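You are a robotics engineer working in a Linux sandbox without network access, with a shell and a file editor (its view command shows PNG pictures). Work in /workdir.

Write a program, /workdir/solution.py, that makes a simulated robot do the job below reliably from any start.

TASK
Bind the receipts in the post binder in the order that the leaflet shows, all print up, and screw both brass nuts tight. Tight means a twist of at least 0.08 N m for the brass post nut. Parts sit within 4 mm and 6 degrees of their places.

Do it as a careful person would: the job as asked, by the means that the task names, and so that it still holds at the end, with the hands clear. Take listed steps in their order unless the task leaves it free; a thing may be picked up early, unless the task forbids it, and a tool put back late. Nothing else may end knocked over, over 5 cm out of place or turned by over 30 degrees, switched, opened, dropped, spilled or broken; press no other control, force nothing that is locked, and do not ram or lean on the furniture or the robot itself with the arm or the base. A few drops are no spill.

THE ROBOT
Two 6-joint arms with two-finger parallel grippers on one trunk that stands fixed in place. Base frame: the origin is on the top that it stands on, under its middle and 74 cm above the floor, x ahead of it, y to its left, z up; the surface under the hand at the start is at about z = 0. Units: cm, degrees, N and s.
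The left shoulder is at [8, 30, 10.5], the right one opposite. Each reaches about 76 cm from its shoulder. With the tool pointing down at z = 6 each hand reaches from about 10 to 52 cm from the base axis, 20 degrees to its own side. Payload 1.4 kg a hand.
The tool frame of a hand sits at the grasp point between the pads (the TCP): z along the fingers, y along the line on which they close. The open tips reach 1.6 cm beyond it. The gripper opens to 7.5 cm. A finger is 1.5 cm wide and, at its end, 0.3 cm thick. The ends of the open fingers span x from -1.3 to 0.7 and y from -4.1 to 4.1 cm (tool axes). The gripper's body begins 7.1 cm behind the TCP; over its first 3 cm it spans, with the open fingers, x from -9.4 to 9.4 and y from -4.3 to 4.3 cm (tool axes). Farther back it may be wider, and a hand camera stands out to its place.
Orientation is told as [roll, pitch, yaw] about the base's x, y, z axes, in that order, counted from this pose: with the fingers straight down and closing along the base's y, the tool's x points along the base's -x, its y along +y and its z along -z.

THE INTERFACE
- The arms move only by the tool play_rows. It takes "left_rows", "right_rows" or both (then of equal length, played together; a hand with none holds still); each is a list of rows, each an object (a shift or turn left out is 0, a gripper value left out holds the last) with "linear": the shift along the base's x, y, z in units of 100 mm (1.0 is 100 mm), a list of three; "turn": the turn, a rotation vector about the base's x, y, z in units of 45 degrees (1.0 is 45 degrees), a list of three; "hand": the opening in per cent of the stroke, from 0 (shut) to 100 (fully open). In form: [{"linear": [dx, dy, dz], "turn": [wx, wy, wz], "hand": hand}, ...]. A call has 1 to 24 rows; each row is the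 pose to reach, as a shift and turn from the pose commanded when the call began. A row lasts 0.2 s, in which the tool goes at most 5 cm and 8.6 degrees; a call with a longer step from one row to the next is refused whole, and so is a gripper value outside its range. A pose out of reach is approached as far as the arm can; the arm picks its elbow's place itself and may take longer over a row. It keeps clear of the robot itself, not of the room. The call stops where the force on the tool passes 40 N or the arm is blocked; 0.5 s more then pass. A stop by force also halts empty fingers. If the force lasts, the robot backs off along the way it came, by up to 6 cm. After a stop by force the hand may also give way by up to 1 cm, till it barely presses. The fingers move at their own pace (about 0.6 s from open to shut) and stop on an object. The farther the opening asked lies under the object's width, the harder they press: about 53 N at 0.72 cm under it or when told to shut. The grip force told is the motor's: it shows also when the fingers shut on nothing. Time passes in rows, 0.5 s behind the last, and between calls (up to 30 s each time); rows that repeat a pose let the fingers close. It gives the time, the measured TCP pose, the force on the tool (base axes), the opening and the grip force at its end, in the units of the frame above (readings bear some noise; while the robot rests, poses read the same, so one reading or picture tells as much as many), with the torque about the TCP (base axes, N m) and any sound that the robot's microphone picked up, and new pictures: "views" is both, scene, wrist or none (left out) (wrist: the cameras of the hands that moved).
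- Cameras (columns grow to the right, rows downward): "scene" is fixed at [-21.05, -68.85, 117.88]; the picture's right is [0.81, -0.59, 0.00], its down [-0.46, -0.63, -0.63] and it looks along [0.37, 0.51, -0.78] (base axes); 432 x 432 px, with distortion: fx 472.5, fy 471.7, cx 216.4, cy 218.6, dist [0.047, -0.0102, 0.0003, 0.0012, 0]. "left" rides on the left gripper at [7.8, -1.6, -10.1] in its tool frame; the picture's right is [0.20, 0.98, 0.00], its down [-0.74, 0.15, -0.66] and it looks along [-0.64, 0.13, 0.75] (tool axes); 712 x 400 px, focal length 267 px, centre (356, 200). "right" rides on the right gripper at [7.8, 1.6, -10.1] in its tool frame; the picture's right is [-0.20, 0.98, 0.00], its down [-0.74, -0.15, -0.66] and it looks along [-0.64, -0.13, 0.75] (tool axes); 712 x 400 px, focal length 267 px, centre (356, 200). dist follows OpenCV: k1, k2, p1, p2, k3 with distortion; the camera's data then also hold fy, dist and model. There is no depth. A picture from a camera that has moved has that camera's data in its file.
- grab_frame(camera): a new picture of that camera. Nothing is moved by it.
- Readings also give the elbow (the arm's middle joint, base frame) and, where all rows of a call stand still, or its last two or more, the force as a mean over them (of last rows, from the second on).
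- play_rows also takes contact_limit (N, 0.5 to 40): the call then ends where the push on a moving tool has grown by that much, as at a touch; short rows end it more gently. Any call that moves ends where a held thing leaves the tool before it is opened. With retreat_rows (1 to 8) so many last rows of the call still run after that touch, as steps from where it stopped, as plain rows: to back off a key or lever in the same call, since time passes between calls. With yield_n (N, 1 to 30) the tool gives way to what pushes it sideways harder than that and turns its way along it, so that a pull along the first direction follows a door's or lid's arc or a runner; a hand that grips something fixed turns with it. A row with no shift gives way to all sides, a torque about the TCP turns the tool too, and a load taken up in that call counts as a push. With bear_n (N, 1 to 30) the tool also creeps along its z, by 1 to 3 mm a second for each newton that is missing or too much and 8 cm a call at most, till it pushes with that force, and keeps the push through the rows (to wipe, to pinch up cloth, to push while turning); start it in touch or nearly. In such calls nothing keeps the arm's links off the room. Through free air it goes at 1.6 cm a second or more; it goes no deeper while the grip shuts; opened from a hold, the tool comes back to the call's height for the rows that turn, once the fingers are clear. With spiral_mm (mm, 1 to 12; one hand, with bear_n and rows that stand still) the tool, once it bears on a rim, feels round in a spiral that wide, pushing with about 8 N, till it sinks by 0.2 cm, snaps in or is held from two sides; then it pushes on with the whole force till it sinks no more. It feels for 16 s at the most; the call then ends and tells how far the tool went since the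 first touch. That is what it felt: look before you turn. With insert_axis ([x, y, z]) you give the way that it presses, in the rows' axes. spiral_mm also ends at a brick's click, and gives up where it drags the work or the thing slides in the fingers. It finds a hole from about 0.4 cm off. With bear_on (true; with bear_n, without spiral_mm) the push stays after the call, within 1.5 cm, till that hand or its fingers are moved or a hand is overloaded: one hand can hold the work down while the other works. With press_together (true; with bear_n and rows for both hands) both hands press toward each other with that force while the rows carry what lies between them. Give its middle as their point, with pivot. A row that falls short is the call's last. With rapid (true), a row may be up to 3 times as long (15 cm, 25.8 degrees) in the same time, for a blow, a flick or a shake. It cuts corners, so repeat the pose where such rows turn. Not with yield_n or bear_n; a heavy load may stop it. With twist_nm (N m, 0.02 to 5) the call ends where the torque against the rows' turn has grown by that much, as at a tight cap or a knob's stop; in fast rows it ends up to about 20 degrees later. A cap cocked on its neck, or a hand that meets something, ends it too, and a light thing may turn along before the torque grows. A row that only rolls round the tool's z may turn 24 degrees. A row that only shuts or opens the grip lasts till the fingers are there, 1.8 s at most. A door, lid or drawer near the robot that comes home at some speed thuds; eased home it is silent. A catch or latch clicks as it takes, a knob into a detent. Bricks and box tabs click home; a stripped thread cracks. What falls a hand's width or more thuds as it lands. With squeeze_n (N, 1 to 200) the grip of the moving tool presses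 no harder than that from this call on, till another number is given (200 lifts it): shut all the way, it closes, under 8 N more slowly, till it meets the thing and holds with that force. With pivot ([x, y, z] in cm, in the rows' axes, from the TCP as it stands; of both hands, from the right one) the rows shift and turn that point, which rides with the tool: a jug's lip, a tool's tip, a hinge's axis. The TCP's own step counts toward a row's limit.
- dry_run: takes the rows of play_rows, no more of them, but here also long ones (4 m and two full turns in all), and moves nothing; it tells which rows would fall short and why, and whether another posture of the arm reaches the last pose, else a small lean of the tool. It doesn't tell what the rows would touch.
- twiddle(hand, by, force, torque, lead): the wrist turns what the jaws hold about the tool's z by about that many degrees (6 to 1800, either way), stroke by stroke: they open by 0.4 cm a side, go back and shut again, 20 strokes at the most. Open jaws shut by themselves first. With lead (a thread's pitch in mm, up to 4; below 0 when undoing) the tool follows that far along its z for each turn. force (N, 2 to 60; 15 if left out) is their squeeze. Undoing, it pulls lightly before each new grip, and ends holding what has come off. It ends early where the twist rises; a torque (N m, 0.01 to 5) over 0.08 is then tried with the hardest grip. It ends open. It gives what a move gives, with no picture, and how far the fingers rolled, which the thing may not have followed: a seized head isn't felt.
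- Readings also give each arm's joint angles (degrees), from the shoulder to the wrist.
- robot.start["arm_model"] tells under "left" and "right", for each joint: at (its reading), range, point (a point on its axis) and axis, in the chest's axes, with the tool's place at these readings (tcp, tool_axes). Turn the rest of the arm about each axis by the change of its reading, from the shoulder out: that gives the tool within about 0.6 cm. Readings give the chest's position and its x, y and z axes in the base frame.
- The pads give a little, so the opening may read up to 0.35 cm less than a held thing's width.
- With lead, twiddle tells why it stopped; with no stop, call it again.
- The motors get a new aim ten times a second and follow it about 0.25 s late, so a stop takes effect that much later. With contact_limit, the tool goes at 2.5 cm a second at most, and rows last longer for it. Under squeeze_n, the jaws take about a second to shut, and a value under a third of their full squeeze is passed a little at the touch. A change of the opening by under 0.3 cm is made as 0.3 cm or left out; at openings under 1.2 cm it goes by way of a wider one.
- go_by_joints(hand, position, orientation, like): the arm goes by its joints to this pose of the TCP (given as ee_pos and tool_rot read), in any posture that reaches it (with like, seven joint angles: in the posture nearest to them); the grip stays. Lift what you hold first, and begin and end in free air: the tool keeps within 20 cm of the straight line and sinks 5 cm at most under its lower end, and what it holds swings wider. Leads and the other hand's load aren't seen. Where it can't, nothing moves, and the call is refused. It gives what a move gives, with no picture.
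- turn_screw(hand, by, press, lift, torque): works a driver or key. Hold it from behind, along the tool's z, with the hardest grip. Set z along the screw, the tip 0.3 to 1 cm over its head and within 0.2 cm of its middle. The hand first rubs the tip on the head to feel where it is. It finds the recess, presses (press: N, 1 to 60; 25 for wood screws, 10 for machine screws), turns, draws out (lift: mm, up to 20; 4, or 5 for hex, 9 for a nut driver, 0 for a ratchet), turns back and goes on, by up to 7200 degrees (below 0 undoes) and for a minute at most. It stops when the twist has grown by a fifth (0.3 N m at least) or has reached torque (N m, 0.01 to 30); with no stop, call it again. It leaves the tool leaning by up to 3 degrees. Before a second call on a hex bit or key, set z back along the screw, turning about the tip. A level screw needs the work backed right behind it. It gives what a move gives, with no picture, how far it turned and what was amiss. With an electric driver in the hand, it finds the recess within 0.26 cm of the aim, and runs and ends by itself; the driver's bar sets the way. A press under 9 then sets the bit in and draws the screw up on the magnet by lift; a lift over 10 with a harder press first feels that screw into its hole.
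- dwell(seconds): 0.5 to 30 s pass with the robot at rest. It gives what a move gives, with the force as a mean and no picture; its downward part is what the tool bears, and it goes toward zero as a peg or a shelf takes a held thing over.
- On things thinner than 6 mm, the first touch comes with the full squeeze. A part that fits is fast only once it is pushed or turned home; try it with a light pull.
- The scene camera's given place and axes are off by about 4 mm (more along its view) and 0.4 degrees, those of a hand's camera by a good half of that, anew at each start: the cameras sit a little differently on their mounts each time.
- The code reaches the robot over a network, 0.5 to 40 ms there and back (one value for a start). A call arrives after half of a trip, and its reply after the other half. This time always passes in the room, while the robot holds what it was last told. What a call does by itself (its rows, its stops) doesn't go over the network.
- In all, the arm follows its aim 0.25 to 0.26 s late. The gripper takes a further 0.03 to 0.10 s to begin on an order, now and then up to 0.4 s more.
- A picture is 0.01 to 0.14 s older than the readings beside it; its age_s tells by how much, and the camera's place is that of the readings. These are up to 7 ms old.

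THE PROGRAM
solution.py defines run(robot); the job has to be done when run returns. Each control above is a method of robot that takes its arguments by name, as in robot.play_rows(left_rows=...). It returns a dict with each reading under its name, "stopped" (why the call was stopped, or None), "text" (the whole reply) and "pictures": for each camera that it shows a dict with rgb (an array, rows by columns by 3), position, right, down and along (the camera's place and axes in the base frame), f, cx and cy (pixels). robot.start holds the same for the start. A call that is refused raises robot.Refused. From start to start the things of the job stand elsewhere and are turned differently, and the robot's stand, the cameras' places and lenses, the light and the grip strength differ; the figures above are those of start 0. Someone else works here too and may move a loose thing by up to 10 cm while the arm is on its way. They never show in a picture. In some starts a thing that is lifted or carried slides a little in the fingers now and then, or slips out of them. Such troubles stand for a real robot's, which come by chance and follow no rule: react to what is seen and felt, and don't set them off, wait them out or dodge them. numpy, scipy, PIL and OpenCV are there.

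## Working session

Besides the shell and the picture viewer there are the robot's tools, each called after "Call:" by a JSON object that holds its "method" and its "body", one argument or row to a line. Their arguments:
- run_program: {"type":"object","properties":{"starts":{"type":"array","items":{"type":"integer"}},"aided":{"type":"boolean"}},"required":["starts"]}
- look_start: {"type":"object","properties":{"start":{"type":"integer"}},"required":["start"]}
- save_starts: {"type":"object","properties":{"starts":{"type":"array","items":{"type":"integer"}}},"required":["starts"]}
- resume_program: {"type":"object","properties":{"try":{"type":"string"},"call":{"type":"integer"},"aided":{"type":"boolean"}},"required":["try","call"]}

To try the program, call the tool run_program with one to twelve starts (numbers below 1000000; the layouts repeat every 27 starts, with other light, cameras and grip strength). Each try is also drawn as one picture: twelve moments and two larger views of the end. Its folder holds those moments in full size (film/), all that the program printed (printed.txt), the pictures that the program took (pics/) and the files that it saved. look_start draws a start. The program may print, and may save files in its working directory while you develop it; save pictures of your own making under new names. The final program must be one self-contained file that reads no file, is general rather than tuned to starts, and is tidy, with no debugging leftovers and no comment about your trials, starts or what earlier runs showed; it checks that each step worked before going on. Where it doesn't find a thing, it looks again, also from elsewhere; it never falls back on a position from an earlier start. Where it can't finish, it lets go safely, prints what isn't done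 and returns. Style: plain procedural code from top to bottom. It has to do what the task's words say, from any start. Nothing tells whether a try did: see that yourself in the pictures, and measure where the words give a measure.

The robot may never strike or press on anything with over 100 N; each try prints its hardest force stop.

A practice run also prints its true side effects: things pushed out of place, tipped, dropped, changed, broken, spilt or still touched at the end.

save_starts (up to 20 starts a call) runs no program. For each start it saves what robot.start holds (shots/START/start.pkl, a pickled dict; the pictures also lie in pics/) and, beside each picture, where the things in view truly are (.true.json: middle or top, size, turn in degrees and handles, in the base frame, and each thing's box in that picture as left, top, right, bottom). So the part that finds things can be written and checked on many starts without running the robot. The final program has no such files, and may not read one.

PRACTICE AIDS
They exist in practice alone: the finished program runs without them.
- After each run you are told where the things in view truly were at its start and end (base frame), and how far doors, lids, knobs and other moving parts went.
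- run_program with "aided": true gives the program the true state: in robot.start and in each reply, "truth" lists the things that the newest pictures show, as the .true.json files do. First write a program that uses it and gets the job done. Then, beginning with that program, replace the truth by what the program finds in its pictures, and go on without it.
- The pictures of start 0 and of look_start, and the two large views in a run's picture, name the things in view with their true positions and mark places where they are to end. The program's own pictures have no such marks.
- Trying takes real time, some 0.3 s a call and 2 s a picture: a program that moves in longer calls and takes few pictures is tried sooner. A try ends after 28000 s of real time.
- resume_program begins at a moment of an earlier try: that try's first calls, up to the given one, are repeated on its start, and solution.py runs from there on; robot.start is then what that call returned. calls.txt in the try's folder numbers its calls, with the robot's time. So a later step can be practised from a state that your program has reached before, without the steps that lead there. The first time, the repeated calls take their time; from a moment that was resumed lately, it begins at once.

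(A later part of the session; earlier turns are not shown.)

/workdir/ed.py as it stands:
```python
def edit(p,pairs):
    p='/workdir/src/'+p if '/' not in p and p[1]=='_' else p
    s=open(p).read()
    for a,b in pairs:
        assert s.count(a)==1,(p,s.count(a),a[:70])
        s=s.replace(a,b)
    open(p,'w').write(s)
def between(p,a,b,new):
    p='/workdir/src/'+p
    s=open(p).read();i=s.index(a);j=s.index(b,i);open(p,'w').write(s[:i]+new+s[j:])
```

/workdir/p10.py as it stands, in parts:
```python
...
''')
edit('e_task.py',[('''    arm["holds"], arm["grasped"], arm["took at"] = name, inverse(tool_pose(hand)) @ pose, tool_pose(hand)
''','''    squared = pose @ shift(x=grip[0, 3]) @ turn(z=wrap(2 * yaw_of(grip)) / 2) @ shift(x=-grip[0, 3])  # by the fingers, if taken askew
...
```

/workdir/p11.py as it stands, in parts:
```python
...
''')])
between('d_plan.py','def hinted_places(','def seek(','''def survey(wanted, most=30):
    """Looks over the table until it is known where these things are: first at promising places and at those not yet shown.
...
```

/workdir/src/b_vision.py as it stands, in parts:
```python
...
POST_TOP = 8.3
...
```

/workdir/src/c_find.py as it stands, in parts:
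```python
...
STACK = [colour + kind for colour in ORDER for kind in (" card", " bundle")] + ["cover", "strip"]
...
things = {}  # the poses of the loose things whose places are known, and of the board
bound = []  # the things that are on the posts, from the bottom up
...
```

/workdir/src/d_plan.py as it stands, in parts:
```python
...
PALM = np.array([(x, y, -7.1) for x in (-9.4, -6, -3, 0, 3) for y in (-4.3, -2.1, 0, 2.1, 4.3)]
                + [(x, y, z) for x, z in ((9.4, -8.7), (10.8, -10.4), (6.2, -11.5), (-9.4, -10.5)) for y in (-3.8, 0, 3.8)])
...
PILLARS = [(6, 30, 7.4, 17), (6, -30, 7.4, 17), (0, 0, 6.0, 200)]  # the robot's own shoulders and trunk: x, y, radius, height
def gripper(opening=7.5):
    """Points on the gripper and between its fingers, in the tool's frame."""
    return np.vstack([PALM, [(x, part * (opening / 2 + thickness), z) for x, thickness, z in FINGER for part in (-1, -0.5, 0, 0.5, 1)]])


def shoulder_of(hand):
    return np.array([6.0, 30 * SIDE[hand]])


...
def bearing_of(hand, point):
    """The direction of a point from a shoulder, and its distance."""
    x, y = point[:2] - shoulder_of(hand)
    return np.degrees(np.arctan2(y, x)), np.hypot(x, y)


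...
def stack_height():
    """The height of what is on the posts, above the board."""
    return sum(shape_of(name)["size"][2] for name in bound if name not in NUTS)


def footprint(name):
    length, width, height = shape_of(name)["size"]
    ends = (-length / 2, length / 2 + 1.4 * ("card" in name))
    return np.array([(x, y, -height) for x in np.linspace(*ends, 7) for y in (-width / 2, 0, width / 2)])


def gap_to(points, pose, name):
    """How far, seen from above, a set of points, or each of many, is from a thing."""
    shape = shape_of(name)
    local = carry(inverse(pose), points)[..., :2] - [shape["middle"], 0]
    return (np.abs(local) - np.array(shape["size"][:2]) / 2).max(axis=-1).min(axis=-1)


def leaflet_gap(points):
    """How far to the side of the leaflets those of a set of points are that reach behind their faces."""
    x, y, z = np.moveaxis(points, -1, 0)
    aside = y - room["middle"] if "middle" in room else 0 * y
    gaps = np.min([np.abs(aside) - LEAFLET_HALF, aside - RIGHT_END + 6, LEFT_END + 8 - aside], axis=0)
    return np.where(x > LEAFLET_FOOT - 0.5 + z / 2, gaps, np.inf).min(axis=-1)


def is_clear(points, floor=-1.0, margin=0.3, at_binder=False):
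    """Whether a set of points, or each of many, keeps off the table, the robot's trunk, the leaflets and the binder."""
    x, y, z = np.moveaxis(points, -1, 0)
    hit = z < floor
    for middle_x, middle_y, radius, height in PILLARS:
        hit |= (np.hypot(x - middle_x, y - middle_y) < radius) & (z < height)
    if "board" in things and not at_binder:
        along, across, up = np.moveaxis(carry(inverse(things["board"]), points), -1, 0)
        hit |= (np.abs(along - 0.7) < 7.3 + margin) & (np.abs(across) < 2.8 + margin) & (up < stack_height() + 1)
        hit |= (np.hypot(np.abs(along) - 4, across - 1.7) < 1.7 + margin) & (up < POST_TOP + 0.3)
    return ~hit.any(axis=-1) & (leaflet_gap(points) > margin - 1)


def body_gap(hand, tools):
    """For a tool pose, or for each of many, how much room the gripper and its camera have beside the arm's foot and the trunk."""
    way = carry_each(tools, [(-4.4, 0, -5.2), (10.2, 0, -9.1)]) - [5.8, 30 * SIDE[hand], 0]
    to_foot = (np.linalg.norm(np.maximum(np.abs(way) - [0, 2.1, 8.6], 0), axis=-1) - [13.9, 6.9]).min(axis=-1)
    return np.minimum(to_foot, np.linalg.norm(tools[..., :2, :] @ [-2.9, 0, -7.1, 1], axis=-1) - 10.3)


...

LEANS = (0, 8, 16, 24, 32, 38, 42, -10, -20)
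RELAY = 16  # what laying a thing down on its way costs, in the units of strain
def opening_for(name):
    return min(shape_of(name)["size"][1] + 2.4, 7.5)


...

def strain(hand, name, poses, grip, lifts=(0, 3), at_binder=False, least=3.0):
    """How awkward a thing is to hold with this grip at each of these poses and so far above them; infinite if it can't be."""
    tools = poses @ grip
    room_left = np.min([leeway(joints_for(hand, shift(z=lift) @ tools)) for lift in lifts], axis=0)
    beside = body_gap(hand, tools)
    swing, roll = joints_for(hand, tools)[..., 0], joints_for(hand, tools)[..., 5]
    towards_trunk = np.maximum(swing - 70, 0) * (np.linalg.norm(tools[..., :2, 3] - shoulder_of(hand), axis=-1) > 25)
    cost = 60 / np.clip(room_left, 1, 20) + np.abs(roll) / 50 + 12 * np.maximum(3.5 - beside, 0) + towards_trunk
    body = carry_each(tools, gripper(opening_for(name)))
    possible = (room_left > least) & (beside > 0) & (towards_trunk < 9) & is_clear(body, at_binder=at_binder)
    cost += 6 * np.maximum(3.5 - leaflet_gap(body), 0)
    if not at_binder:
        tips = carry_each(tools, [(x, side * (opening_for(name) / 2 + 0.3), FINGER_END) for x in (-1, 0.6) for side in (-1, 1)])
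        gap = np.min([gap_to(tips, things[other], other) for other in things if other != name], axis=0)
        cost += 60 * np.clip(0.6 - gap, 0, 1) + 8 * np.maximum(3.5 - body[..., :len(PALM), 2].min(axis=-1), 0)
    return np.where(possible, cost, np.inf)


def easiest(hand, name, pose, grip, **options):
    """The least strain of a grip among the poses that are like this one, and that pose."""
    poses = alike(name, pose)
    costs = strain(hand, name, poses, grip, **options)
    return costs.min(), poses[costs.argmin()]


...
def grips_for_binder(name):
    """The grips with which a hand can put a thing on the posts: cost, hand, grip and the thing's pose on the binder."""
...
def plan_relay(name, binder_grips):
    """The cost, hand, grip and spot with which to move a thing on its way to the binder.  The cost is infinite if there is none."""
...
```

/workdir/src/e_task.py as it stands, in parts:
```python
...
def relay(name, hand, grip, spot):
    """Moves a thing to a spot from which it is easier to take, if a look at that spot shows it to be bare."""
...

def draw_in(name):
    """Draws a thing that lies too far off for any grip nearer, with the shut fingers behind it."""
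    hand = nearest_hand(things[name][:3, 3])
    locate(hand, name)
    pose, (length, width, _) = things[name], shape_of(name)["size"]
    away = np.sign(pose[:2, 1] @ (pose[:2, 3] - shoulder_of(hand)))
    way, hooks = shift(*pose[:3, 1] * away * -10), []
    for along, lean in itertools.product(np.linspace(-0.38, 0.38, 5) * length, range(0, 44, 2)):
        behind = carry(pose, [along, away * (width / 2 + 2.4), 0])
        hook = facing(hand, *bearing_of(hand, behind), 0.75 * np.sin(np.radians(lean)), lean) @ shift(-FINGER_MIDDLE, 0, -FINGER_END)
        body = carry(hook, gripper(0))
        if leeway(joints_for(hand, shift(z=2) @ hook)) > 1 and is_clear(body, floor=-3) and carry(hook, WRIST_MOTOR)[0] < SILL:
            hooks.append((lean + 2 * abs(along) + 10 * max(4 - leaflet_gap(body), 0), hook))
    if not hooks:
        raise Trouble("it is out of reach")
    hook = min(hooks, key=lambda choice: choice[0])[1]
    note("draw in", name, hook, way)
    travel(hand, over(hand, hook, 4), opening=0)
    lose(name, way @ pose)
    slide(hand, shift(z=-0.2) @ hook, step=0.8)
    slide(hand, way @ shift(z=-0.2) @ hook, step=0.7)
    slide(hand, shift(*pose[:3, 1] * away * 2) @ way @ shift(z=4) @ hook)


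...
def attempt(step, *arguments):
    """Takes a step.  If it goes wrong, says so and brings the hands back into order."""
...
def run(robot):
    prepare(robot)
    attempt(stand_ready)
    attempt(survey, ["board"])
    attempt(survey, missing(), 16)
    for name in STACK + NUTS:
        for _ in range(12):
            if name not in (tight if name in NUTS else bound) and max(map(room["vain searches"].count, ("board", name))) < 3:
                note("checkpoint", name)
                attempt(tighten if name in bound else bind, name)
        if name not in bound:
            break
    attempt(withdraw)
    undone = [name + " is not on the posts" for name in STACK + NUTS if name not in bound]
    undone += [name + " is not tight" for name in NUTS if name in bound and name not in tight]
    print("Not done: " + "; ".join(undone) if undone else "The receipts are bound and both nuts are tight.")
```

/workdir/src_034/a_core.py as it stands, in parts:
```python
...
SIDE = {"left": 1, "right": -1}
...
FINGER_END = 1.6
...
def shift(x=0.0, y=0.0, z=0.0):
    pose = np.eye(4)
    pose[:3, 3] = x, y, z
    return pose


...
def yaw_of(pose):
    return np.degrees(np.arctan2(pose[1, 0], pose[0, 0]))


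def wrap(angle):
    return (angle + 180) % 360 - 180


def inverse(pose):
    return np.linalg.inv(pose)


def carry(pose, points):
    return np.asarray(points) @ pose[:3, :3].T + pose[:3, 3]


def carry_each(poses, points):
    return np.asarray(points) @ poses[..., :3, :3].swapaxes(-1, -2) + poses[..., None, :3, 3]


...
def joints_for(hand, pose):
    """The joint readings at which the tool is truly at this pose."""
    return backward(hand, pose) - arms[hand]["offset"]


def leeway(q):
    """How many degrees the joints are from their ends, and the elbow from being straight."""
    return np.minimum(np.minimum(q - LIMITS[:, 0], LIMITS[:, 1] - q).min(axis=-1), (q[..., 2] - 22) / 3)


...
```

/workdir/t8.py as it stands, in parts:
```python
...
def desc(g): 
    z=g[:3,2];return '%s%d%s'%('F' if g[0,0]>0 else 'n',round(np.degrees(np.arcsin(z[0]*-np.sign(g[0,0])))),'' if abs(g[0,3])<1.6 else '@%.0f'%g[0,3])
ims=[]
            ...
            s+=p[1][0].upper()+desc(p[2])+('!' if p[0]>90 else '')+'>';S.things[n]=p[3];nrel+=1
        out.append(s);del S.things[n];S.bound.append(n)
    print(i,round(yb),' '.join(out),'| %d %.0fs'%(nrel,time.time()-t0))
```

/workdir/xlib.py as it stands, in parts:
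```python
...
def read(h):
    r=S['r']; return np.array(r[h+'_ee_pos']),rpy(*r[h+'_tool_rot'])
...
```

```bash
cd /workdir && cat > p12.py <<'E'
from ed import *
between('d_plan.py','def is_clear(','def body_gap(','''def binder_gap(points):
    """How far to the side of the binder's stack and posts those of a set of points are that do not pass above them."""
    along, across, up = np.moveaxis(carry(inverse(things["board"]), points), -1, 0)
    to_stack = np.where(up < stack_height() + 1, np.maximum(np.abs(along - 0.7) - 7.3, np.abs(across) - 2.8), np.inf)
    to_posts = np.where(up < POST_TOP + 0.3, np.hypot(np.abs(along) - 4, across - 1.7) - 1.7, np.inf)
    return np.minimum(to_stack, to_posts).min(axis=-1)


def is_clear(points, floor=-1.0, margin=0.3):
    """Whether a set of points, or each of many, keeps off the table, the robot itself, the leaflets and the binder."""
    x, y, z = np.moveaxis(points, -1, 0)
    hit = z < floor
    for middle_x, middle_y, radius, height in PILLARS:
        hit |= (np.hypot(x - middle_x, y - middle_y) < radius) & (z < height)
    return ~hit.any(axis=-1) & (leaflet_gap(points) > margin - 1) & ("board" not in things or binder_gap(points) > margin)


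''')
between('d_plan.py','def strain(','def easiest(','''def strain(hand, name, poses, grip, lifts=(0, 3), at_binder=False, least=3.0):
    """How awkward a thing is to hold with this grip at each of these poses and so far above them; infinite if it can't be."""
    tools, opening = poses @ grip, opening_for(name)
    q, body = joints_for(hand, tools), carry_each(tools, gripper(opening))
    room_left = np.min([leeway(joints_for(hand, shift(z=lift) @ tools)) for lift in lifts], axis=0)
    to_robot, to_leaflet, to_table = body_gap(hand, tools), leaflet_gap(body), body[..., :len(PALM), 2].min(axis=-1)
    towards_trunk = np.maximum(q[..., 0] - 70, 0) * (np.linalg.norm(tools[..., :2, 3] - shoulder_of(hand), axis=-1) > 25)
    cost = 60 / np.clip(room_left, 1, 20) + np.abs(q[..., 5]) / 50 + towards_trunk
    cost += 12 * np.maximum(3.5 - to_robot, 0) + 6 * np.maximum(3.5 - to_leaflet, 0)
    possible = (room_left > least) & (to_robot > 0) & (to_leaflet > -0.7) & (towards_trunk < 9)
    if not at_binder:
        tips = carry_each(tools, [(x, side * (opening / 2 + 0.3), FINGER_END) for x in (-1, 0.6) for side in (-1, 1)])
        to_others, to_binder = np.min([gap_to(tips, things[other], other) for other in things if other != name], axis=0), binder_gap(body)
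        cost += 60 * np.clip(0.6 - to_others, 0, 1) + 8 * np.maximum(3.5 - to_table, 0) + 20 * np.maximum(1.5 - to_binder, 0)
        possible &= to_binder > -0.3
    return np.where(possible, cost, np.inf)


''')
edit('d_plan.py',[("LEANS = (0, 8, 16, 24, 32, 38, 42, -10, -20)","LEANS = (0, 8, 16, 24, 32, 38, 42, -5, -10, -20)")])
edit('e_task.py',[('''def draw_in(name):
''','''def is_wedged(name):
    """Whether a thing lies so close between an arm's foot and the binder that a high stack would bar the way to it."""
    if name not in things or "board" not in things:
        return False
    to_shoulder = min(bearing_of(hand, things[name][:3, 3])[1] for hand in SIDE)
    return to_shoulder < 16 and gap_to(carry(things[name], footprint(name)), things["board"], "board") < 6


def move_out(name):
    """Moves a thing to where it will be easy to take when its turn comes."""
    grips = grips_for_binder(name)
    cost, *plan = plan_relay(name, grips) if grips else (np.inf,)
    if cost < np.inf:
        relay(name, *plan)


def draw_in(name):
'''),
('''        if name not in bound:
            break
    attempt(withdraw)
''','''        if name not in bound:
            break
        for later in 3 * STACK if len(bound) == 2 else ():
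            if is_wedged(later):
                attempt(move_out, later)
    attempt(withdraw)
''')])
s=open('t8.py').read()
s=s.replace("return '%s%d%s'%","return ('/%d'%round(S.wrap(2*S.yaw_of(g))/2) if abs(S.wrap(2*S.yaw_of(g)))>1 else '')+'%s%d%s'%")
s=s.replace("S.bound.append(n)\n","""S.bound.append(n)
        for m in S.STACK if len(S.bound)==2 else ():
            if S.is_wedged(m):
                p=S.plan_relay(m,S.grips_for_binder(m));out.append('[%s %s %.0f %s]'%(m,p[1][0]+desc(p[2]),p[0],p[3][:2,3]))
                if len(sys.argv)<4: print(m,S.body_gap(p[1],S.things[m]@p[2]),S.binder_gap(S.carry(S.things[m]@p[2],S.gripper())))
                S.things[m]=p[3]
""")
open('t8.py','w').write(s)
E
python p12.py; (timeout 550 python t8.py $(seq 0 13) > t8a.out 2>&1 & timeout 550 python t8.py $(seq 14 26) > t8b.out 2>&1; wait); cat t8a.out t8b.out | cut -c1-200; python t8.py 17 21 | grep "^red"
```

```text
0 2 Ln0 Rn0>RF8 Ln8 Rn-5@3>RF8 Ln0 NONE Ln8 Ln8 Ln0 Rn0>Ln8 Ln8 Rn16 Rn16 Rn0 | 3 5s
1 -3 Ln-10>Ln8 RF8 Ln8 Rn0>RF8 Ln8 RF0 Ln8 Ln8 Ln0@2>RF8 RF8 Ln8 Rn8 Rn16 Rn-10 | 3 3s
2 -13 Ln0>RF0 Rn-10 Ln24 RF0 Ln24 Rn8>RF0 Ln24 RF-5 Ln24 RF0 Ln24 Rn0 Rn0 Rn0 | 2 7s
3 7 Ln0 Rn0>Ln0 Ln0 Ln0 Ln-10@3>Ln0 RF16 Ln0 RF16 Ln-10@3>Ln0 Rn8>Ln0 Ln0 Ln0 Rn24 Rn-5 | 4 6s
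4 -13 Ln0>RF0 RF0 Ln24 Rn-10 RF0 RF0 Ln24 RF0 RF0 RF0 Ln24 Rn0 Rn0 Rn0 | 1 4s
5 27 Ln0 RF24>LF0 Ln8 Ln0 Ln0 Ln0 Ln0 LF0 Ln0 Ln0 Ln16 Ln0 Ln38>Ln0 Rn16>Ln0 | 3 5s
6 17 Ln0 Rn0>Ln8 Ln0 RF32@4>Ln0 Ln0 Rn-5>Ln0 Ln0 LF0 Ln0 LF8 Ln8 Ln0 Rn32>Ln0 Ln0 | 4 6s
7 17 Ln0 Ln8 [blue card ln-20 54 [32.  38.1]] Ln0 LF0 Ln0 RF0>Ln0 Ln0 Ln0 Ln-5 Ln8 Ln8 Ln0 Ln0 Ln-10 | 1 3s
8 -13 Ln0>RF0 Rn-10 Ln24 RF0 RF-10 RF0 Ln24 RF-10 RF-5 Rn-10 Ln24 Rn0 Rn-5 Rn0 | 1 7s
9 7 Ln0 RF16 Ln0 Ln0 Ln-5 Rn16>Ln0 Ln0 Rn0>Ln0 Ln-10@3>Ln0 Rn0>Ln0 Ln0 Ln16 Ln-5 Rn-5 | 4 7s
10 7 Ln0 Rn0>Ln0 Ln0 Ln0 Ln0 RF16 Ln0 RF0@-2>Ln0 Ln-5 Rn8>Ln0 Ln0 Ln8 Ln0 Rn24 | 3 7s
11 37 Ln0 LF0 [red bundle ln-20 46 [14.   8.1]] Ln32>Ln0 Ln0 Ln0 R/-18n30@-6>LF0 Ln8 Ln0 Ln0 Ln0 L/18n36@-5>Ln0 Ln0 Ln0 Ln0 | 3 7s
12 -3 Ln-20>Ln8 RF8 Ln8 RF8 Ln8 RF0 Ln8 RF8 Ln-10>RF8 Rn0>RF8 Ln8 Ln16 Rn8 Rn0 | 3 4s
13 7 Ln-5 Rn24@-3>Ln0 Ln0 Ln0 Ln0 Rn0>Ln0 Ln0 Ln0 Ln-5 Ln24 Ln0 Ln0 Ln-5 Rn16 | 2 8s
14 -23 Rn0 RF0 Rn16 Rn0 Rn0 Rn0 Rn8 Rn-5 Rn0 Rn32@-6>Rn0 Ln24>RF0 Rn0 Rn0 Rn0 | 2 4s
15 -3 Ln-10>Ln8 RF8 Ln8 Rn0>RF8 Ln8 RF8 Ln8 RF8 Ln-10>RF8 Rn0>RF8 Ln8 Rn8 Rn16 Rn24 | 4 5s
16 -3 Ln8 RF8 Ln8 Rn-5>RF8 RF8 RF8 Ln8 RF8 Ln0@2>RF8 Rn16>RF8 Ln8 Rn8 Rn8 Rn0 | 3 3s
17 37 Ln0 LF-20 [red bundle ln-20 65 [22.  28.1]] Ln16 LF0 Ln0 LF0 Ln8 Ln0 Ln0 LF0 Ln32@-4>Ln0 Ln0 Ln0 Rn32>Ln0 | 2 5s
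18 7 Ln-5 Rn0>Ln0 Ln0 Rn0>Ln0 Ln-5 RF16 Ln0 Ln0 Ln-20>Ln0 Ln24 Ln0 Ln0 Ln0 Rn-5 | 3 6s
19 -3 Ln8 Rn0>RF8 Ln8 Rn0>RF8 Ln-5@3>Ln8 Rn0>RF8 Ln8 Ln8 Ln-10>Ln8 RF8 Ln8 Rn16 Rn8 Rn16 | 5 7s
20 -3 Ln8 RF0 Ln8 Rn0>RF8 Ln8 RF-20>RF8 Ln8 LF0>RF8 Ln8 Rn0>RF8 Ln8 Rn8 Rn8 Rn0 | 4 4s
21 -23 Rn0 Rn0 [red bundle rF-20 67 [ 36.  -41.9]] Rn16 RF-10 Rn0 RF0 Rn8 RF0 Rn0 RF0 Ln8>RF0 Rn0 Rn24 Rn0 | 1 4s
22 7 Ln0 RF16 [blue card ln-20 47 [16.   8.1]] Ln0 Ln-5 Ln0 RF16 Ln0 Ln0 Ln-5 RF16 Ln8 Ln8 Rn24 Rn-5 | 0 3s
23 -23 Rn0 RF32>RF0 Ln16>RF0 Rn0 Rn0 Rn0 Rn8 Rn-20 Rn0 Rn0 Ln8>RF0 Rn0 Rn0 Rn0 | 3 6s
24 7 Ln-5 RF16 [blue card ln-20 47 [32.  26.1]] Ln0 Ln-5 Ln0 RF16 Ln0 Rn0>Ln0 Ln-10@5>Ln0 RF16 Ln0 Ln16 Rn0>Ln0 Rn-5 | 3 6s
25 12 Ln0 Rn0>Ln0 [blue card ln-20 53 [16.  11.1]] Ln0 Rn-10>Ln0 Ln0 Rn24>Ln0 Ln0 Ln0 Ln-10@5>Ln0 RF0>Ln0 Ln8 Ln0 Ln-5 Ln0 | 5 9s
26 7 Ln0 RF16 Ln0 Ln8 Ln0 RF-20>Ln0 Ln0 Rn0>Ln0 Ln0 RF16 Ln8 Ln0 Rn0>Ln0 Ln-5 | 3 5s
red bundle 1.940404952905208 1.3611451423953518
red bundle 2.317588546323421 0.9772260261612773
```

```bash
cd /workdir && wc -l src/*.py && cat mk mkfinal && cat r1.py && ls runs | tail -5
```

```text
  257 src/a_core.py
  464 src/b_vision.py
  171 src/c_find.py
  343 src/d_plan.py
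  641 src/e_task.py
 1876 total
#!/bin/bash
cd /workdir; cat src/[a-e]_*.py dev.py "$@" > solution.py; python3 -m py_compile solution.py
#!/usr/bin/env python3
import glob,re,py_compile
text=''.join(open(f).read() for f in sorted(glob.glob('/workdir/src/[a-e]_*.py')))
text=''.join(l for l in text.splitlines(True) if not re.match(r'\s*note\(',l))
assert 'note(' not in text.replace('Notes','')
open('/workdir/solution.py','w').write(text)
py_compile.compile('/workdir/solution.py',doraise=True)
print(len(text.splitlines()),'lines')
_run = run
def run(robot):
    t0 = time.time()
    try: _run(Spy(robot))
    except Exception: say(traceback.format_exc()); raise
    finally:
        pickle.dump(LOG, open('log.pkl', 'wb')); say('end %.0f s' % (time.time() - t0), 'cpu %.0f' % time.process_time(), len(bound), len(tight))
034_start290
034_start291
034_start292
034_start296
035_start282
```

```bash
cd /workdir && cat src/e_task.py | head -420
```

```text
# ---------------------------------------------------------------- picking up and laying down

def over(hand, tool, height):
    """The pose so far above this one, leaning if it has to."""
    pose = leaned(hand, shift(z=height) @ tool)
    if pose is None:
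        raise Trouble("a pose is out of reach")
    return pose


def ahead_of(hand, pose):
    """The pose a little higher from which the approach to this one begins."""
    return forward(hand, reach(hand, pose) - RUN_UP * [0, 1, 0.5, 0, 0, 0] + arms[hand]["offset"])


def locate(hand, name):
    """Looks at a thing from well above, and notes its pose."""
    seen = find_again(look_at(hand, things[name][:3, 3]), name, 14)
    if seen is None:
        lose(name, things[name])
        raise Trouble("it is not where it was")
    things[name] = seen


def close_in(hand, name, grip):
    """Goes over a thing and looks until its pose is known from near by.  Gives the tool's pose on it."""
    for _ in range(5):
        cost, pose = easiest(hand, name, things[name], grip, least=1)
        if cost == np.inf:
            raise Trouble("another grip is needed")
        above = over(hand, pose @ grip, 4.5)
        travel(hand, ahead_of(hand, above), opening_for(name))
        approach(hand, reach(hand, above), learn=0.7)
        seen = find_again(look(hand), name, 8)
        note("close", name, seen, things[name])
        if seen is None:
            locate(hand, name)
            travel(hand, ahead_of(hand, above), opening_for(name))
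        things[name] = seen = min(alike(name, things[name] if seen is None else seen), key=lambda one: abs(wrap(yaw_of(one) - yaw_of(pose))))
        if np.linalg.norm((seen - pose)[:3, 3]) < 1.3 and strain(hand, name, seen[None], grip, least=1)[0] < np.inf:
            return seen @ grip
    raise Trouble("its place is not clear")


def has_hold(hand, name):
    """Whether the fingers press, and are as far apart as they are on this thing."""
    width = shape_of(name)["size"][1]
    return width - 0.5 < arms[hand]["width"] < width * 1.15 + 0.1 and arms[hand]["squeeze"] > 5


def pick(hand, name, grip):
    """Takes a thing with this grip and lifts it a little."""
    arm = arms[hand]
    room["trying"] = (name, hand, grip)
    tool = close_in(hand, name, grip)
    pose = tool @ inverse(grip)
    held_off = max(shape_of(name)["depth"] - pose[2, 3], 0)  # by the table, at a thin thing that lies on it
    bias = arm["bias"]
    for _ in range(3):
        approach(hand, reach(hand, tool), learn=0 if held_off else 0.4)
        too_high = (tool_pose(hand) - tool)[2, 3] - held_off
        if -0.19 - held_off < too_high < 0.1:
            break
    if too_high > (0.7 if name in NUTS else 0.4):
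        note("gripped", name, tool, hand)
        arm["bias"] = bias
        raise Trouble("the fingers do not get down beside it")
    set_fingers(hand, 0)
    note("gripped", name, tool, hand)
    if not has_hold(hand, name):
        raise Trouble("the fingers missed it")
    squared = pose @ shift(x=grip[0, 3]) @ turn(z=wrap(2 * yaw_of(grip)) / 2) @ shift(x=-grip[0, 3])  # by the fingers, if taken askew
    arm["holds"], arm["grasped"], arm["took at"] = name, inverse(tool_pose(hand)) @ squared, tool_pose(hand)
    room["moved"].add(name)
    lose(name, pose)
    slide(hand, over(hand, tool, 4.5))
    see_held(hand, look(hand))


def check_hold(hand):
    if not has_hold(hand, arms[hand]["holds"]):
        raise Trouble("it slipped out of the fingers")


def see_held(hand, view):
    """Measures how the held thing sits in the fingers, where it may have slid.  False if the picture does not tell."""
    arm = arms[hand]
    check_hold(hand)
    name, expected, fits = arm["holds"], tool_pose(hand) @ arm["grasped"], []
    spread = [0.3, 0.3, 0.3, 2, 2, 0.1] if name in NUTS else [1, 0.3, 0.35, 2, 4, 3]
    for slid in (0, -0.3, 0.3) if name in NUTS else (0, -0.9, 0.9, -1.8, 1.8):
        fits.append(fit(view, shape_of(name), expected @ shift(x=slid), spread))
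        if fits[-1]["agree"] > 0.9:
            break
    found = max(fits, key=lambda one: one["agree"])
    if name in NUTS:
        fits.append(fit(view, shape_of(name), expected, spread, ()))
        found = max(fits, key=lambda one: one["agree"] - 0.3 * np.linalg.norm((one["pose"] - expected)[:3, 3]))
    if name == "strip":
        holes = find_rounds(view, found["pose"], shape_of(name)["holes"], [(0, 0.33)], 2.0)
        found = fit(view, shape_of(name), expected, spread, (4,), holes) if len(holes) == 2 else found
    note("held", name, found, expected)
    if found["agree"] >= 0.6:
        arm["grasped"] = inverse(tool_pose(hand)) @ found["pose"]
    return found["agree"] >= 0.6


def fingertip_depth(hand):
    """How far the fingertips reach below the bottom of what they hold, if they do."""
    arm = arms[hand]
    tips = carry(inverse(arm["grasped"]), [(-0.95, 0, FINGER_END), (0.55, 0, FINGER_END)])
    return max(-tips[:, 2].min() - shape_of(arm["holds"])["size"][2], 0)


def lay_down(hand, tool):
    """Takes the tool to a pose at which what it holds lies on the table or on a rest, and lets go."""
    arm = arms[hand]
    name, above = arm["holds"], over(hand, tool, 4.5)
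    travel(hand, above)
    check_hold(hand)
    approach(hand, reach(hand, tool), learn=0)
    set_fingers(hand, opening_for(name))
    pose = tool @ arm["grasped"]
    arm["holds"], things[name] = None, levelled(pose, min(lying_heights(kind_of(name)), key=lambda top: abs(top + 0.3 - pose[2, 3])))
    slide(hand, above)


def relay(name, hand, grip, spot):
    """Moves a thing to a spot from which it is easier to take, if a look at that spot shows it to be bare."""
    view, points = look_at(hand, spot[:3, 3]), carry(spot, footprint(name))
    take_stock(view)
    for other in [other for other in things if other != "board" and gap_to(points, things[other], other) < 4]:
        seen = find_again(view, other, 3)
        things[other] = things[other] if seen is None else seen
    clutter = clutter_at(view, name, spot)
    note("relay", name, hand, grip, spot, len(clutter))
    if len(clutter) > 8:
        room["clutter"] += list(clutter[::8])
        return
    pick(hand, name, grip)
    room["clutter"].append(spot[:3, 3])
    lay_down(hand, shift(z=fingertip_depth(hand)) @ spot @ inverse(arms[hand]["grasped"]))
    room["clutter"].clear()


def is_wedged(name):
    """Whether a thing lies so close between an arm's foot and the binder that a high stack would bar the way to it."""
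    if name not in things or "board" not in things:
        return False
    to_shoulder = min(bearing_of(hand, things[name][:3, 3])[1] for hand in SIDE)
    return to_shoulder < 16 and gap_to(carry(things[name], footprint(name)), things["board"], "board") < 6


def move_out(name):
    """Moves a thing to where it will be easy to take when its turn comes."""
    grips = grips_for_binder(name)
    cost, *plan = plan_relay(name, grips) if grips else (np.inf,)
    if cost < np.inf:
        relay(name, *plan)


def draw_in(name):
    """Draws a thing that lies too far off for any grip nearer, with the shut fingers behind it."""
    hand = nearest_hand(things[name][:3, 3])
    locate(hand, name)
    pose, (length, width, _) = things[name], shape_of(name)["size"]
    away = np.sign(pose[:2, 1] @ (pose[:2, 3] - shoulder_of(hand)))
    way, hooks = shift(*pose[:3, 1] * away * -10), []
    for along, lean in itertools.product(np.linspace(-0.38, 0.38, 5) * length, range(0, 44, 2)):
        behind = carry(pose, [along, away * (width / 2 + 2.4), 0])
        hook = facing(hand, *bearing_of(hand, behind), 0.75 * np.sin(np.radians(lean)), lean) @ shift(-FINGER_MIDDLE, 0, -FINGER_END)
        body = carry(hook, gripper(0))
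        if leeway(joints_for(hand, shift(z=2) @ hook)) > 1 and is_clear(body, floor=-3) and carry(hook, WRIST_MOTOR)[0] < SILL:
            hooks.append((lean + 2 * abs(along) + 10 * max(4 - leaflet_gap(body), 0), hook))
    if not hooks:
        raise Trouble("it is out of reach")
    hook = min(hooks, key=lambda choice: choice[0])[1]
    note("draw in", name, hook, way)
    travel(hand, over(hand, hook, 4), opening=0)
    lose(name, way @ pose)
    slide(hand, shift(z=-0.2) @ hook, step=0.8)
    slide(hand, way @ shift(z=-0.2) @ hook, step=0.7)
    slide(hand, shift(*pose[:3, 1] * away * 2) @ way @ shift(z=4) @ hook)


# ---------------------------------------------------------------- the binder

HOVER = 0.6  # the gap between a thing and the studs before it is dipped onto them
STUD_MIDDLES = POSTS + [0, 0, POST_TOP - BOARD_TOP - 0.4]
STUD_RINGS = [(-0.45, 0.25), (0.3, 0.25), (0.4, 0.17)]  # a stud's radius at heights above its middle
CAPTURE = 0.055  # about how far off a hole may be and still go down its post
DRIFT = 0.07  # how far a dip takes the tool towards the shoulder
GIVE = 0.07  # how far the tool seems to sink in a dip that ends on a stud's tip
ERRORS = np.array(list(itertools.product(np.arange(-0.45, 0.46, 0.03), repeat=2)))


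def behind(view, shape, pose):
    """The view without the part that a thing at this pose hides."""
    length, width, height = shape["size"]
    corners = [(x * (length / 2 + 0.3), y * (width / 2 + 0.3), z) for x in (-1, 1) for y in (-1, 1) for z in (0.2, -height)]
    border = cv2.convexHull(np.int32(np.clip(pixels(view, carry(pose, corners)), -999, 1999)))
    return dict(view, clear=cv2.fillConvexPoly(view["clear"].copy(), border, 0))


def see_top(view, guess, names):
    """The binder's pose and the studs that show, if the picture shows the topmost sheet of these things on the posts; else None."""
    sheets = [name for name in names if kind_of(name) not in METAL_KINDS]
    top = sheets[-1] if sheets else "board"
    shape, height = shape_of(top), sum(shape_of(name)["size"][2] for name in sheets)
    expected, spread = levelled(guess, BOARD_TOP + height), [1, 1, 0.6, 2, 2, 5]
    for rough in [expected] + candidates(view, shape, expected[2, 3], expected[:3, 3], 13, 2):
        if abs(wrap(yaw_of(rough) - yaw_of(guess))) > 90:
            rough = turned_round(shape, rough)
        open_view = behind(view, SHAPES["strip"], rough @ shift(0, 1.7, 0.5)) if "strip" in names else view
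        found = fit_closely(open_view, shape, rough, spread, (0, -0.35, 0.35))
        bare = [middle for middle, nut in zip(STUD_MIDDLES, NUTS) if nut not in names]
        studs = find_rounds(view, found["pose"] @ shift(z=-height), bare, STUD_RINGS, 0.7 if sheets else 1.3)
        for _ in range(0 if sheets else 2):
            found = fit(view, shape, rough, spread, anchors=studs)
            studs = find_rounds(view, found["pose"], bare, STUD_RINGS, 1.0)
        note("top", top, found, expected)
        if not may_show_colour(open_view, shape, found["pose"]):
            continue
        if found["agree"] < 0.7 or found["seen"] < 0.3 or "bundle" in top and not may_be(view, found, top):
            continue
        if learn_offsets(view, found, BOARD_TOP + height):
            return levelled(found["pose"], found["pose"][2, 3] - height), studs
    return None, []


def see_binder(view, guess, names):
    """The binder's exact pose, if the picture shows it with these things on the posts; else None."""
    binder, studs = see_top(view, guess, names)
    if binder is None or len(studs) < (0 if "strip" in names else 1 if names else 2):
        return None
    if studs:
        middles, seen = map(np.array, zip(*studs))
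        step = solve(lambda trial: 2 * (pixels(view, carry(binder @ nudge(trial), middles)) - seen).ravel(), np.zeros(6),
                     [0.2, 0.2, 0.1, 0.01, 0.01, 1.0 if len(studs) == 2 else 0.2], scale=5)[0]
        note("studs", "", (seen - pixels(view, carry(binder, middles))).ravel(), step[[0, 1, 2, 5]])
        binder = binder @ nudge(step)
    if "strip" in names:
        newest = names[-1] in NUTS and names[-1] not in tight
        return binder if shows_strip(view, binder) and (not newest or shows_nut(view, binder, names[-1])) else None
    return binder


def shows_strip(view, binder):
    """Whether the picture shows the strip on the posts: lying on the cover, or caught on the posts' shoulders."""
    seated = binder @ shift(0, 1.7, sum(shape_of(name)["size"][2] for name in STACK))
    fits = [fit(view, dict(SHAPES["strip"], holes=[]), seated @ shift(z=z), [0.1, 0.1, 0.1, 1, 2, 1], (3,)) for z in (0, 0.8)]
    note("top", "strip", max(fits, key=lambda one: one["agree"]), seated)
    return max(found["agree"] for found in fits) > 0.4


def shows_nut(view, binder, name):
    """Whether the picture shows a nut on its post, at any height."""
    post = binder @ shift(*POSTS[NUTS.index(name)])
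    heights = np.linspace(stack_height() + 1.3, seat_of(name)[2, 3] + 0.4, 4)
    fits = [fit(view, SHAPES["nut"], post @ shift(z=z), [0.15, 0.15, 0.3, 1, 1, 0.1], (4,)) for z in heights]
    note("top", name, max(fits, key=lambda one: one["agree"]), post)
    return max(found["agree"] for found in fits) > 0.55


def keep_station(hand, binder):
    """Notes the binder's pose together with the arm's corrections, which hold best round there."""
    arm = arms[hand]
    arm["binder"] = things["board"] = binder
    arm["station"] = {key: arm[key] for key in ("offset", "doubt", "seen_at", "bias")}


def find_binder(hand, names):
    """The binder's rough pose, sought from well above and from several sides; None unless it bears just these things."""
    for aside in (0, -8, 8):
        view = look_at(hand, things["board"][:3, 3] + [0, aside, 0], BOARD_TOP + stack_height())
        arms[hand]["doubt"] = arms[hand]["doubt"] + np.eye(6) * 0.3 ** 2
        binder = see_top(view, things["board"], names)[0]
        if binder is not None:
            return binder
    return None


def measure_binder(hand, tool, opening, names):
    """Measures the binder with the empty hand at this pose in the binder's frame.  False unless it bears just these things."""
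    arm = arms[hand]
    make_way_for(hand)
    arm.update(arm.get("station", {}))
    binder = arm["binder"] if "binder" in arm and apart(arm["binder"], things["board"]) < 3.5 else None
    for _ in range(4):
        binder = find_binder(hand, names) if binder is None else binder
        if binder is None:
            if not names:
                lose("board", things["board"])
            return False
        pose = over(hand, binder @ tool, 0)
        travel(hand, ahead_of(hand, pose), opening)
        approach(hand, reach(hand, pose))
        seen = see_binder(look(hand), binder, names)
        if seen is not None:
            keep_station(hand, seen)
            if np.linalg.norm((seen - binder)[:3, 3]) < 1.0:
                return True
        binder = seen
    return False


def sunk_below(hand, pose):
    """How far below this pose the held thing is."""
    return (pose - tool_pose(hand) @ arms[hand]["grasped"])[2, 3]


def nearness(offset, spread):
    return np.exp(-((ERRORS - offset) ** 2).sum(axis=1) / (2 * spread ** 2))


def dip_onto_studs(hand, touching, belief):
    """Aims the held thing where it is likeliest to go onto the studs, and dips it.  Gives how far off it was aimed.

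    The belief tells for each of the ERRORS how likely it is that the thing has to be aimed that far off."""
    arm = arms[hand]
    holes = np.zeros((1, 3)) if arm["holds"] in NUTS else shape_of(arm["holds"])["holes"]
    chances = np.array([belief @ nearness(error, CAPTURE) for error in ERRORS])
    q = reach(hand, shift(*ERRORS[chances.argmax()]) @ touching @ inverse(arm["grasped"]))
    for _ in range(4):
        approach(hand, q - shoulder_turn(hand, q, HOVER), learn=0.4)
        gap = -sunk_below(hand, touching)
        landing = forward(hand, arm["q"] + arm["offset"] + shoulder_turn(hand, arm["q"], gap)) @ arm["grasped"]
        offset = (carry(landing, holes) - carry(touching, holes))[:, :2].mean(axis=0)
        if gap > 0.2 and belief @ nearness(offset, CAPTURE) > 0.55 * chances.max():
            break
    check_hold(hand)
    dip(hand, gap + (1.2 if arm["holds"] in NUTS else 1.0))
    note("dip", arm["holds"], offset, arm["aim off"], gap, sunk_below(hand, touching), hand)
    return offset


def lift_off_studs(hand, touching):
    for _ in range(3):
        if sunk_below(hand, touching) > -0.9:
            dip(hand, -sunk_below(hand, touching) - 1.8)


def press_past_shoulders(hand, touching):
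    """Presses a thing that is on the studs harder and harder, until it slips over the shoulders of the posts."""
    name, first = arms[hand]["holds"], sunk_below(hand, touching)
    for depth in (1.2, 2.3):
        dip(hand, depth)
        note("press", name, depth, sunk_below(hand, touching))
        if sunk_below(hand, touching) - first > min(0.8, rise_to_tips(name) - 1.0):
            return True
    return name == "strip"


def shows_studs(hand):
    """Whether the studs show above the held thing's holes."""
    arm, view = arms[hand], look(hand)
    see_held(hand, view)
    studs = carry(tool_pose(hand) @ arm["grasped"], shape_of(arm["holds"])["holes"])
    studs[:, 2] = carry(arm["binder"], STUD_MIDDLES)[:, 2]
    return len(find_rounds(view, np.eye(4), studs, STUD_RINGS, 0.7, least=0.28)) > 0


def thread_sheet(hand, touching):
    """Gets the held thing's holes over the posts, trying about until it sinks."""
    arm = arms[hand]
    spread = 0.09 if arm["holds"] == "strip" else 0.06
    belief = nearness(arm["aim off"], spread) + 0.03 * nearness(arm["aim off"], 0.18)
    for number in range(10):
        if not see_held(hand, look(hand)) and (number == 0 or arm["holds"] != "strip"):
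            raise Trouble("it is not to be seen in the fingers")
        offset = dip_onto_studs(hand, touching, belief)
        on_studs = sunk_below(hand, touching) > 0.55
        if on_studs and press_past_shoulders(hand, touching):
            if not shows_studs(hand):
                raise Trouble("it went down beside the posts")
            arm["aim off"] = 0.65 * arm["aim off"] + 0.35 * offset
            return
        belief = belief * (1 - 0.75 * nearness(offset, CAPTURE)) * (1 if on_studs else 1 - 0.8 * nearness(offset, 0.12))
        lift_off_studs(hand, touching)
    raise Trouble("the holes do not find the studs")


def thread_nut(hand, touching):
    """Feels for the stud's tip with the rim of the held nut's hub, and then tries about until the nut sinks below that to the thread.

    The touch also tells how far the nut is from the camera, which the picture leaves in doubt."""
    arm = arms[hand]
    if not see_held(hand, look(hand)):
        raise Trouble("it is not to be seen in the fingers")
    belief, felt = nearness(arm["aim off"] + 0.3 * tool_pose(hand)[:2, 1], 0.09), False
    for _ in range(12):
        offset = dip_onto_studs(hand, touching, belief)
        below_tip = sunk_below(hand, touching) - GIVE
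        if below_tip > 0.75:
            raise Trouble("it does not meet the stud")
        if felt and below_tip > 0.23:
            return
        if felt and below_tip > -0.2:
            belief = belief * (1 - 0.85 * nearness(offset, 0.09))
        else:
            sight = (arm["grasped"] - arm["mount"])[:3, 3]
            arm["grasped"] = shift(*sight * below_tip / (tool_pose(hand)[2, :3] @ sight)) @ arm["grasped"]
            belief, felt = nearness(arm["aim off"], 0.09) + 0.1 * nearness(arm["aim off"], 0.2), True
        lift_off_studs(hand, touching)
    raise Trouble("it does not find the stud")


def thread(hand, seat):
    """Carries the held thing to the binder and gets it onto the studs."""
    arm = arms[hand]
    arm.update(arm["station"])
    touching = arm["binder"] @ seat @ shift(z=rise_to_tips(arm["holds"]))
    arm.setdefault("aim off", DRIFT * turn(z=bearing_of(hand, touching[:3, 3])[0])[:2, 0])
    travel(hand, over(hand, touching @ inverse(arm["grasped"]), HOVER + 1.7))
    (thread_nut if arm["holds"] in NUTS else thread_sheet)(hand, touching)


def lower(hand, seat):
```

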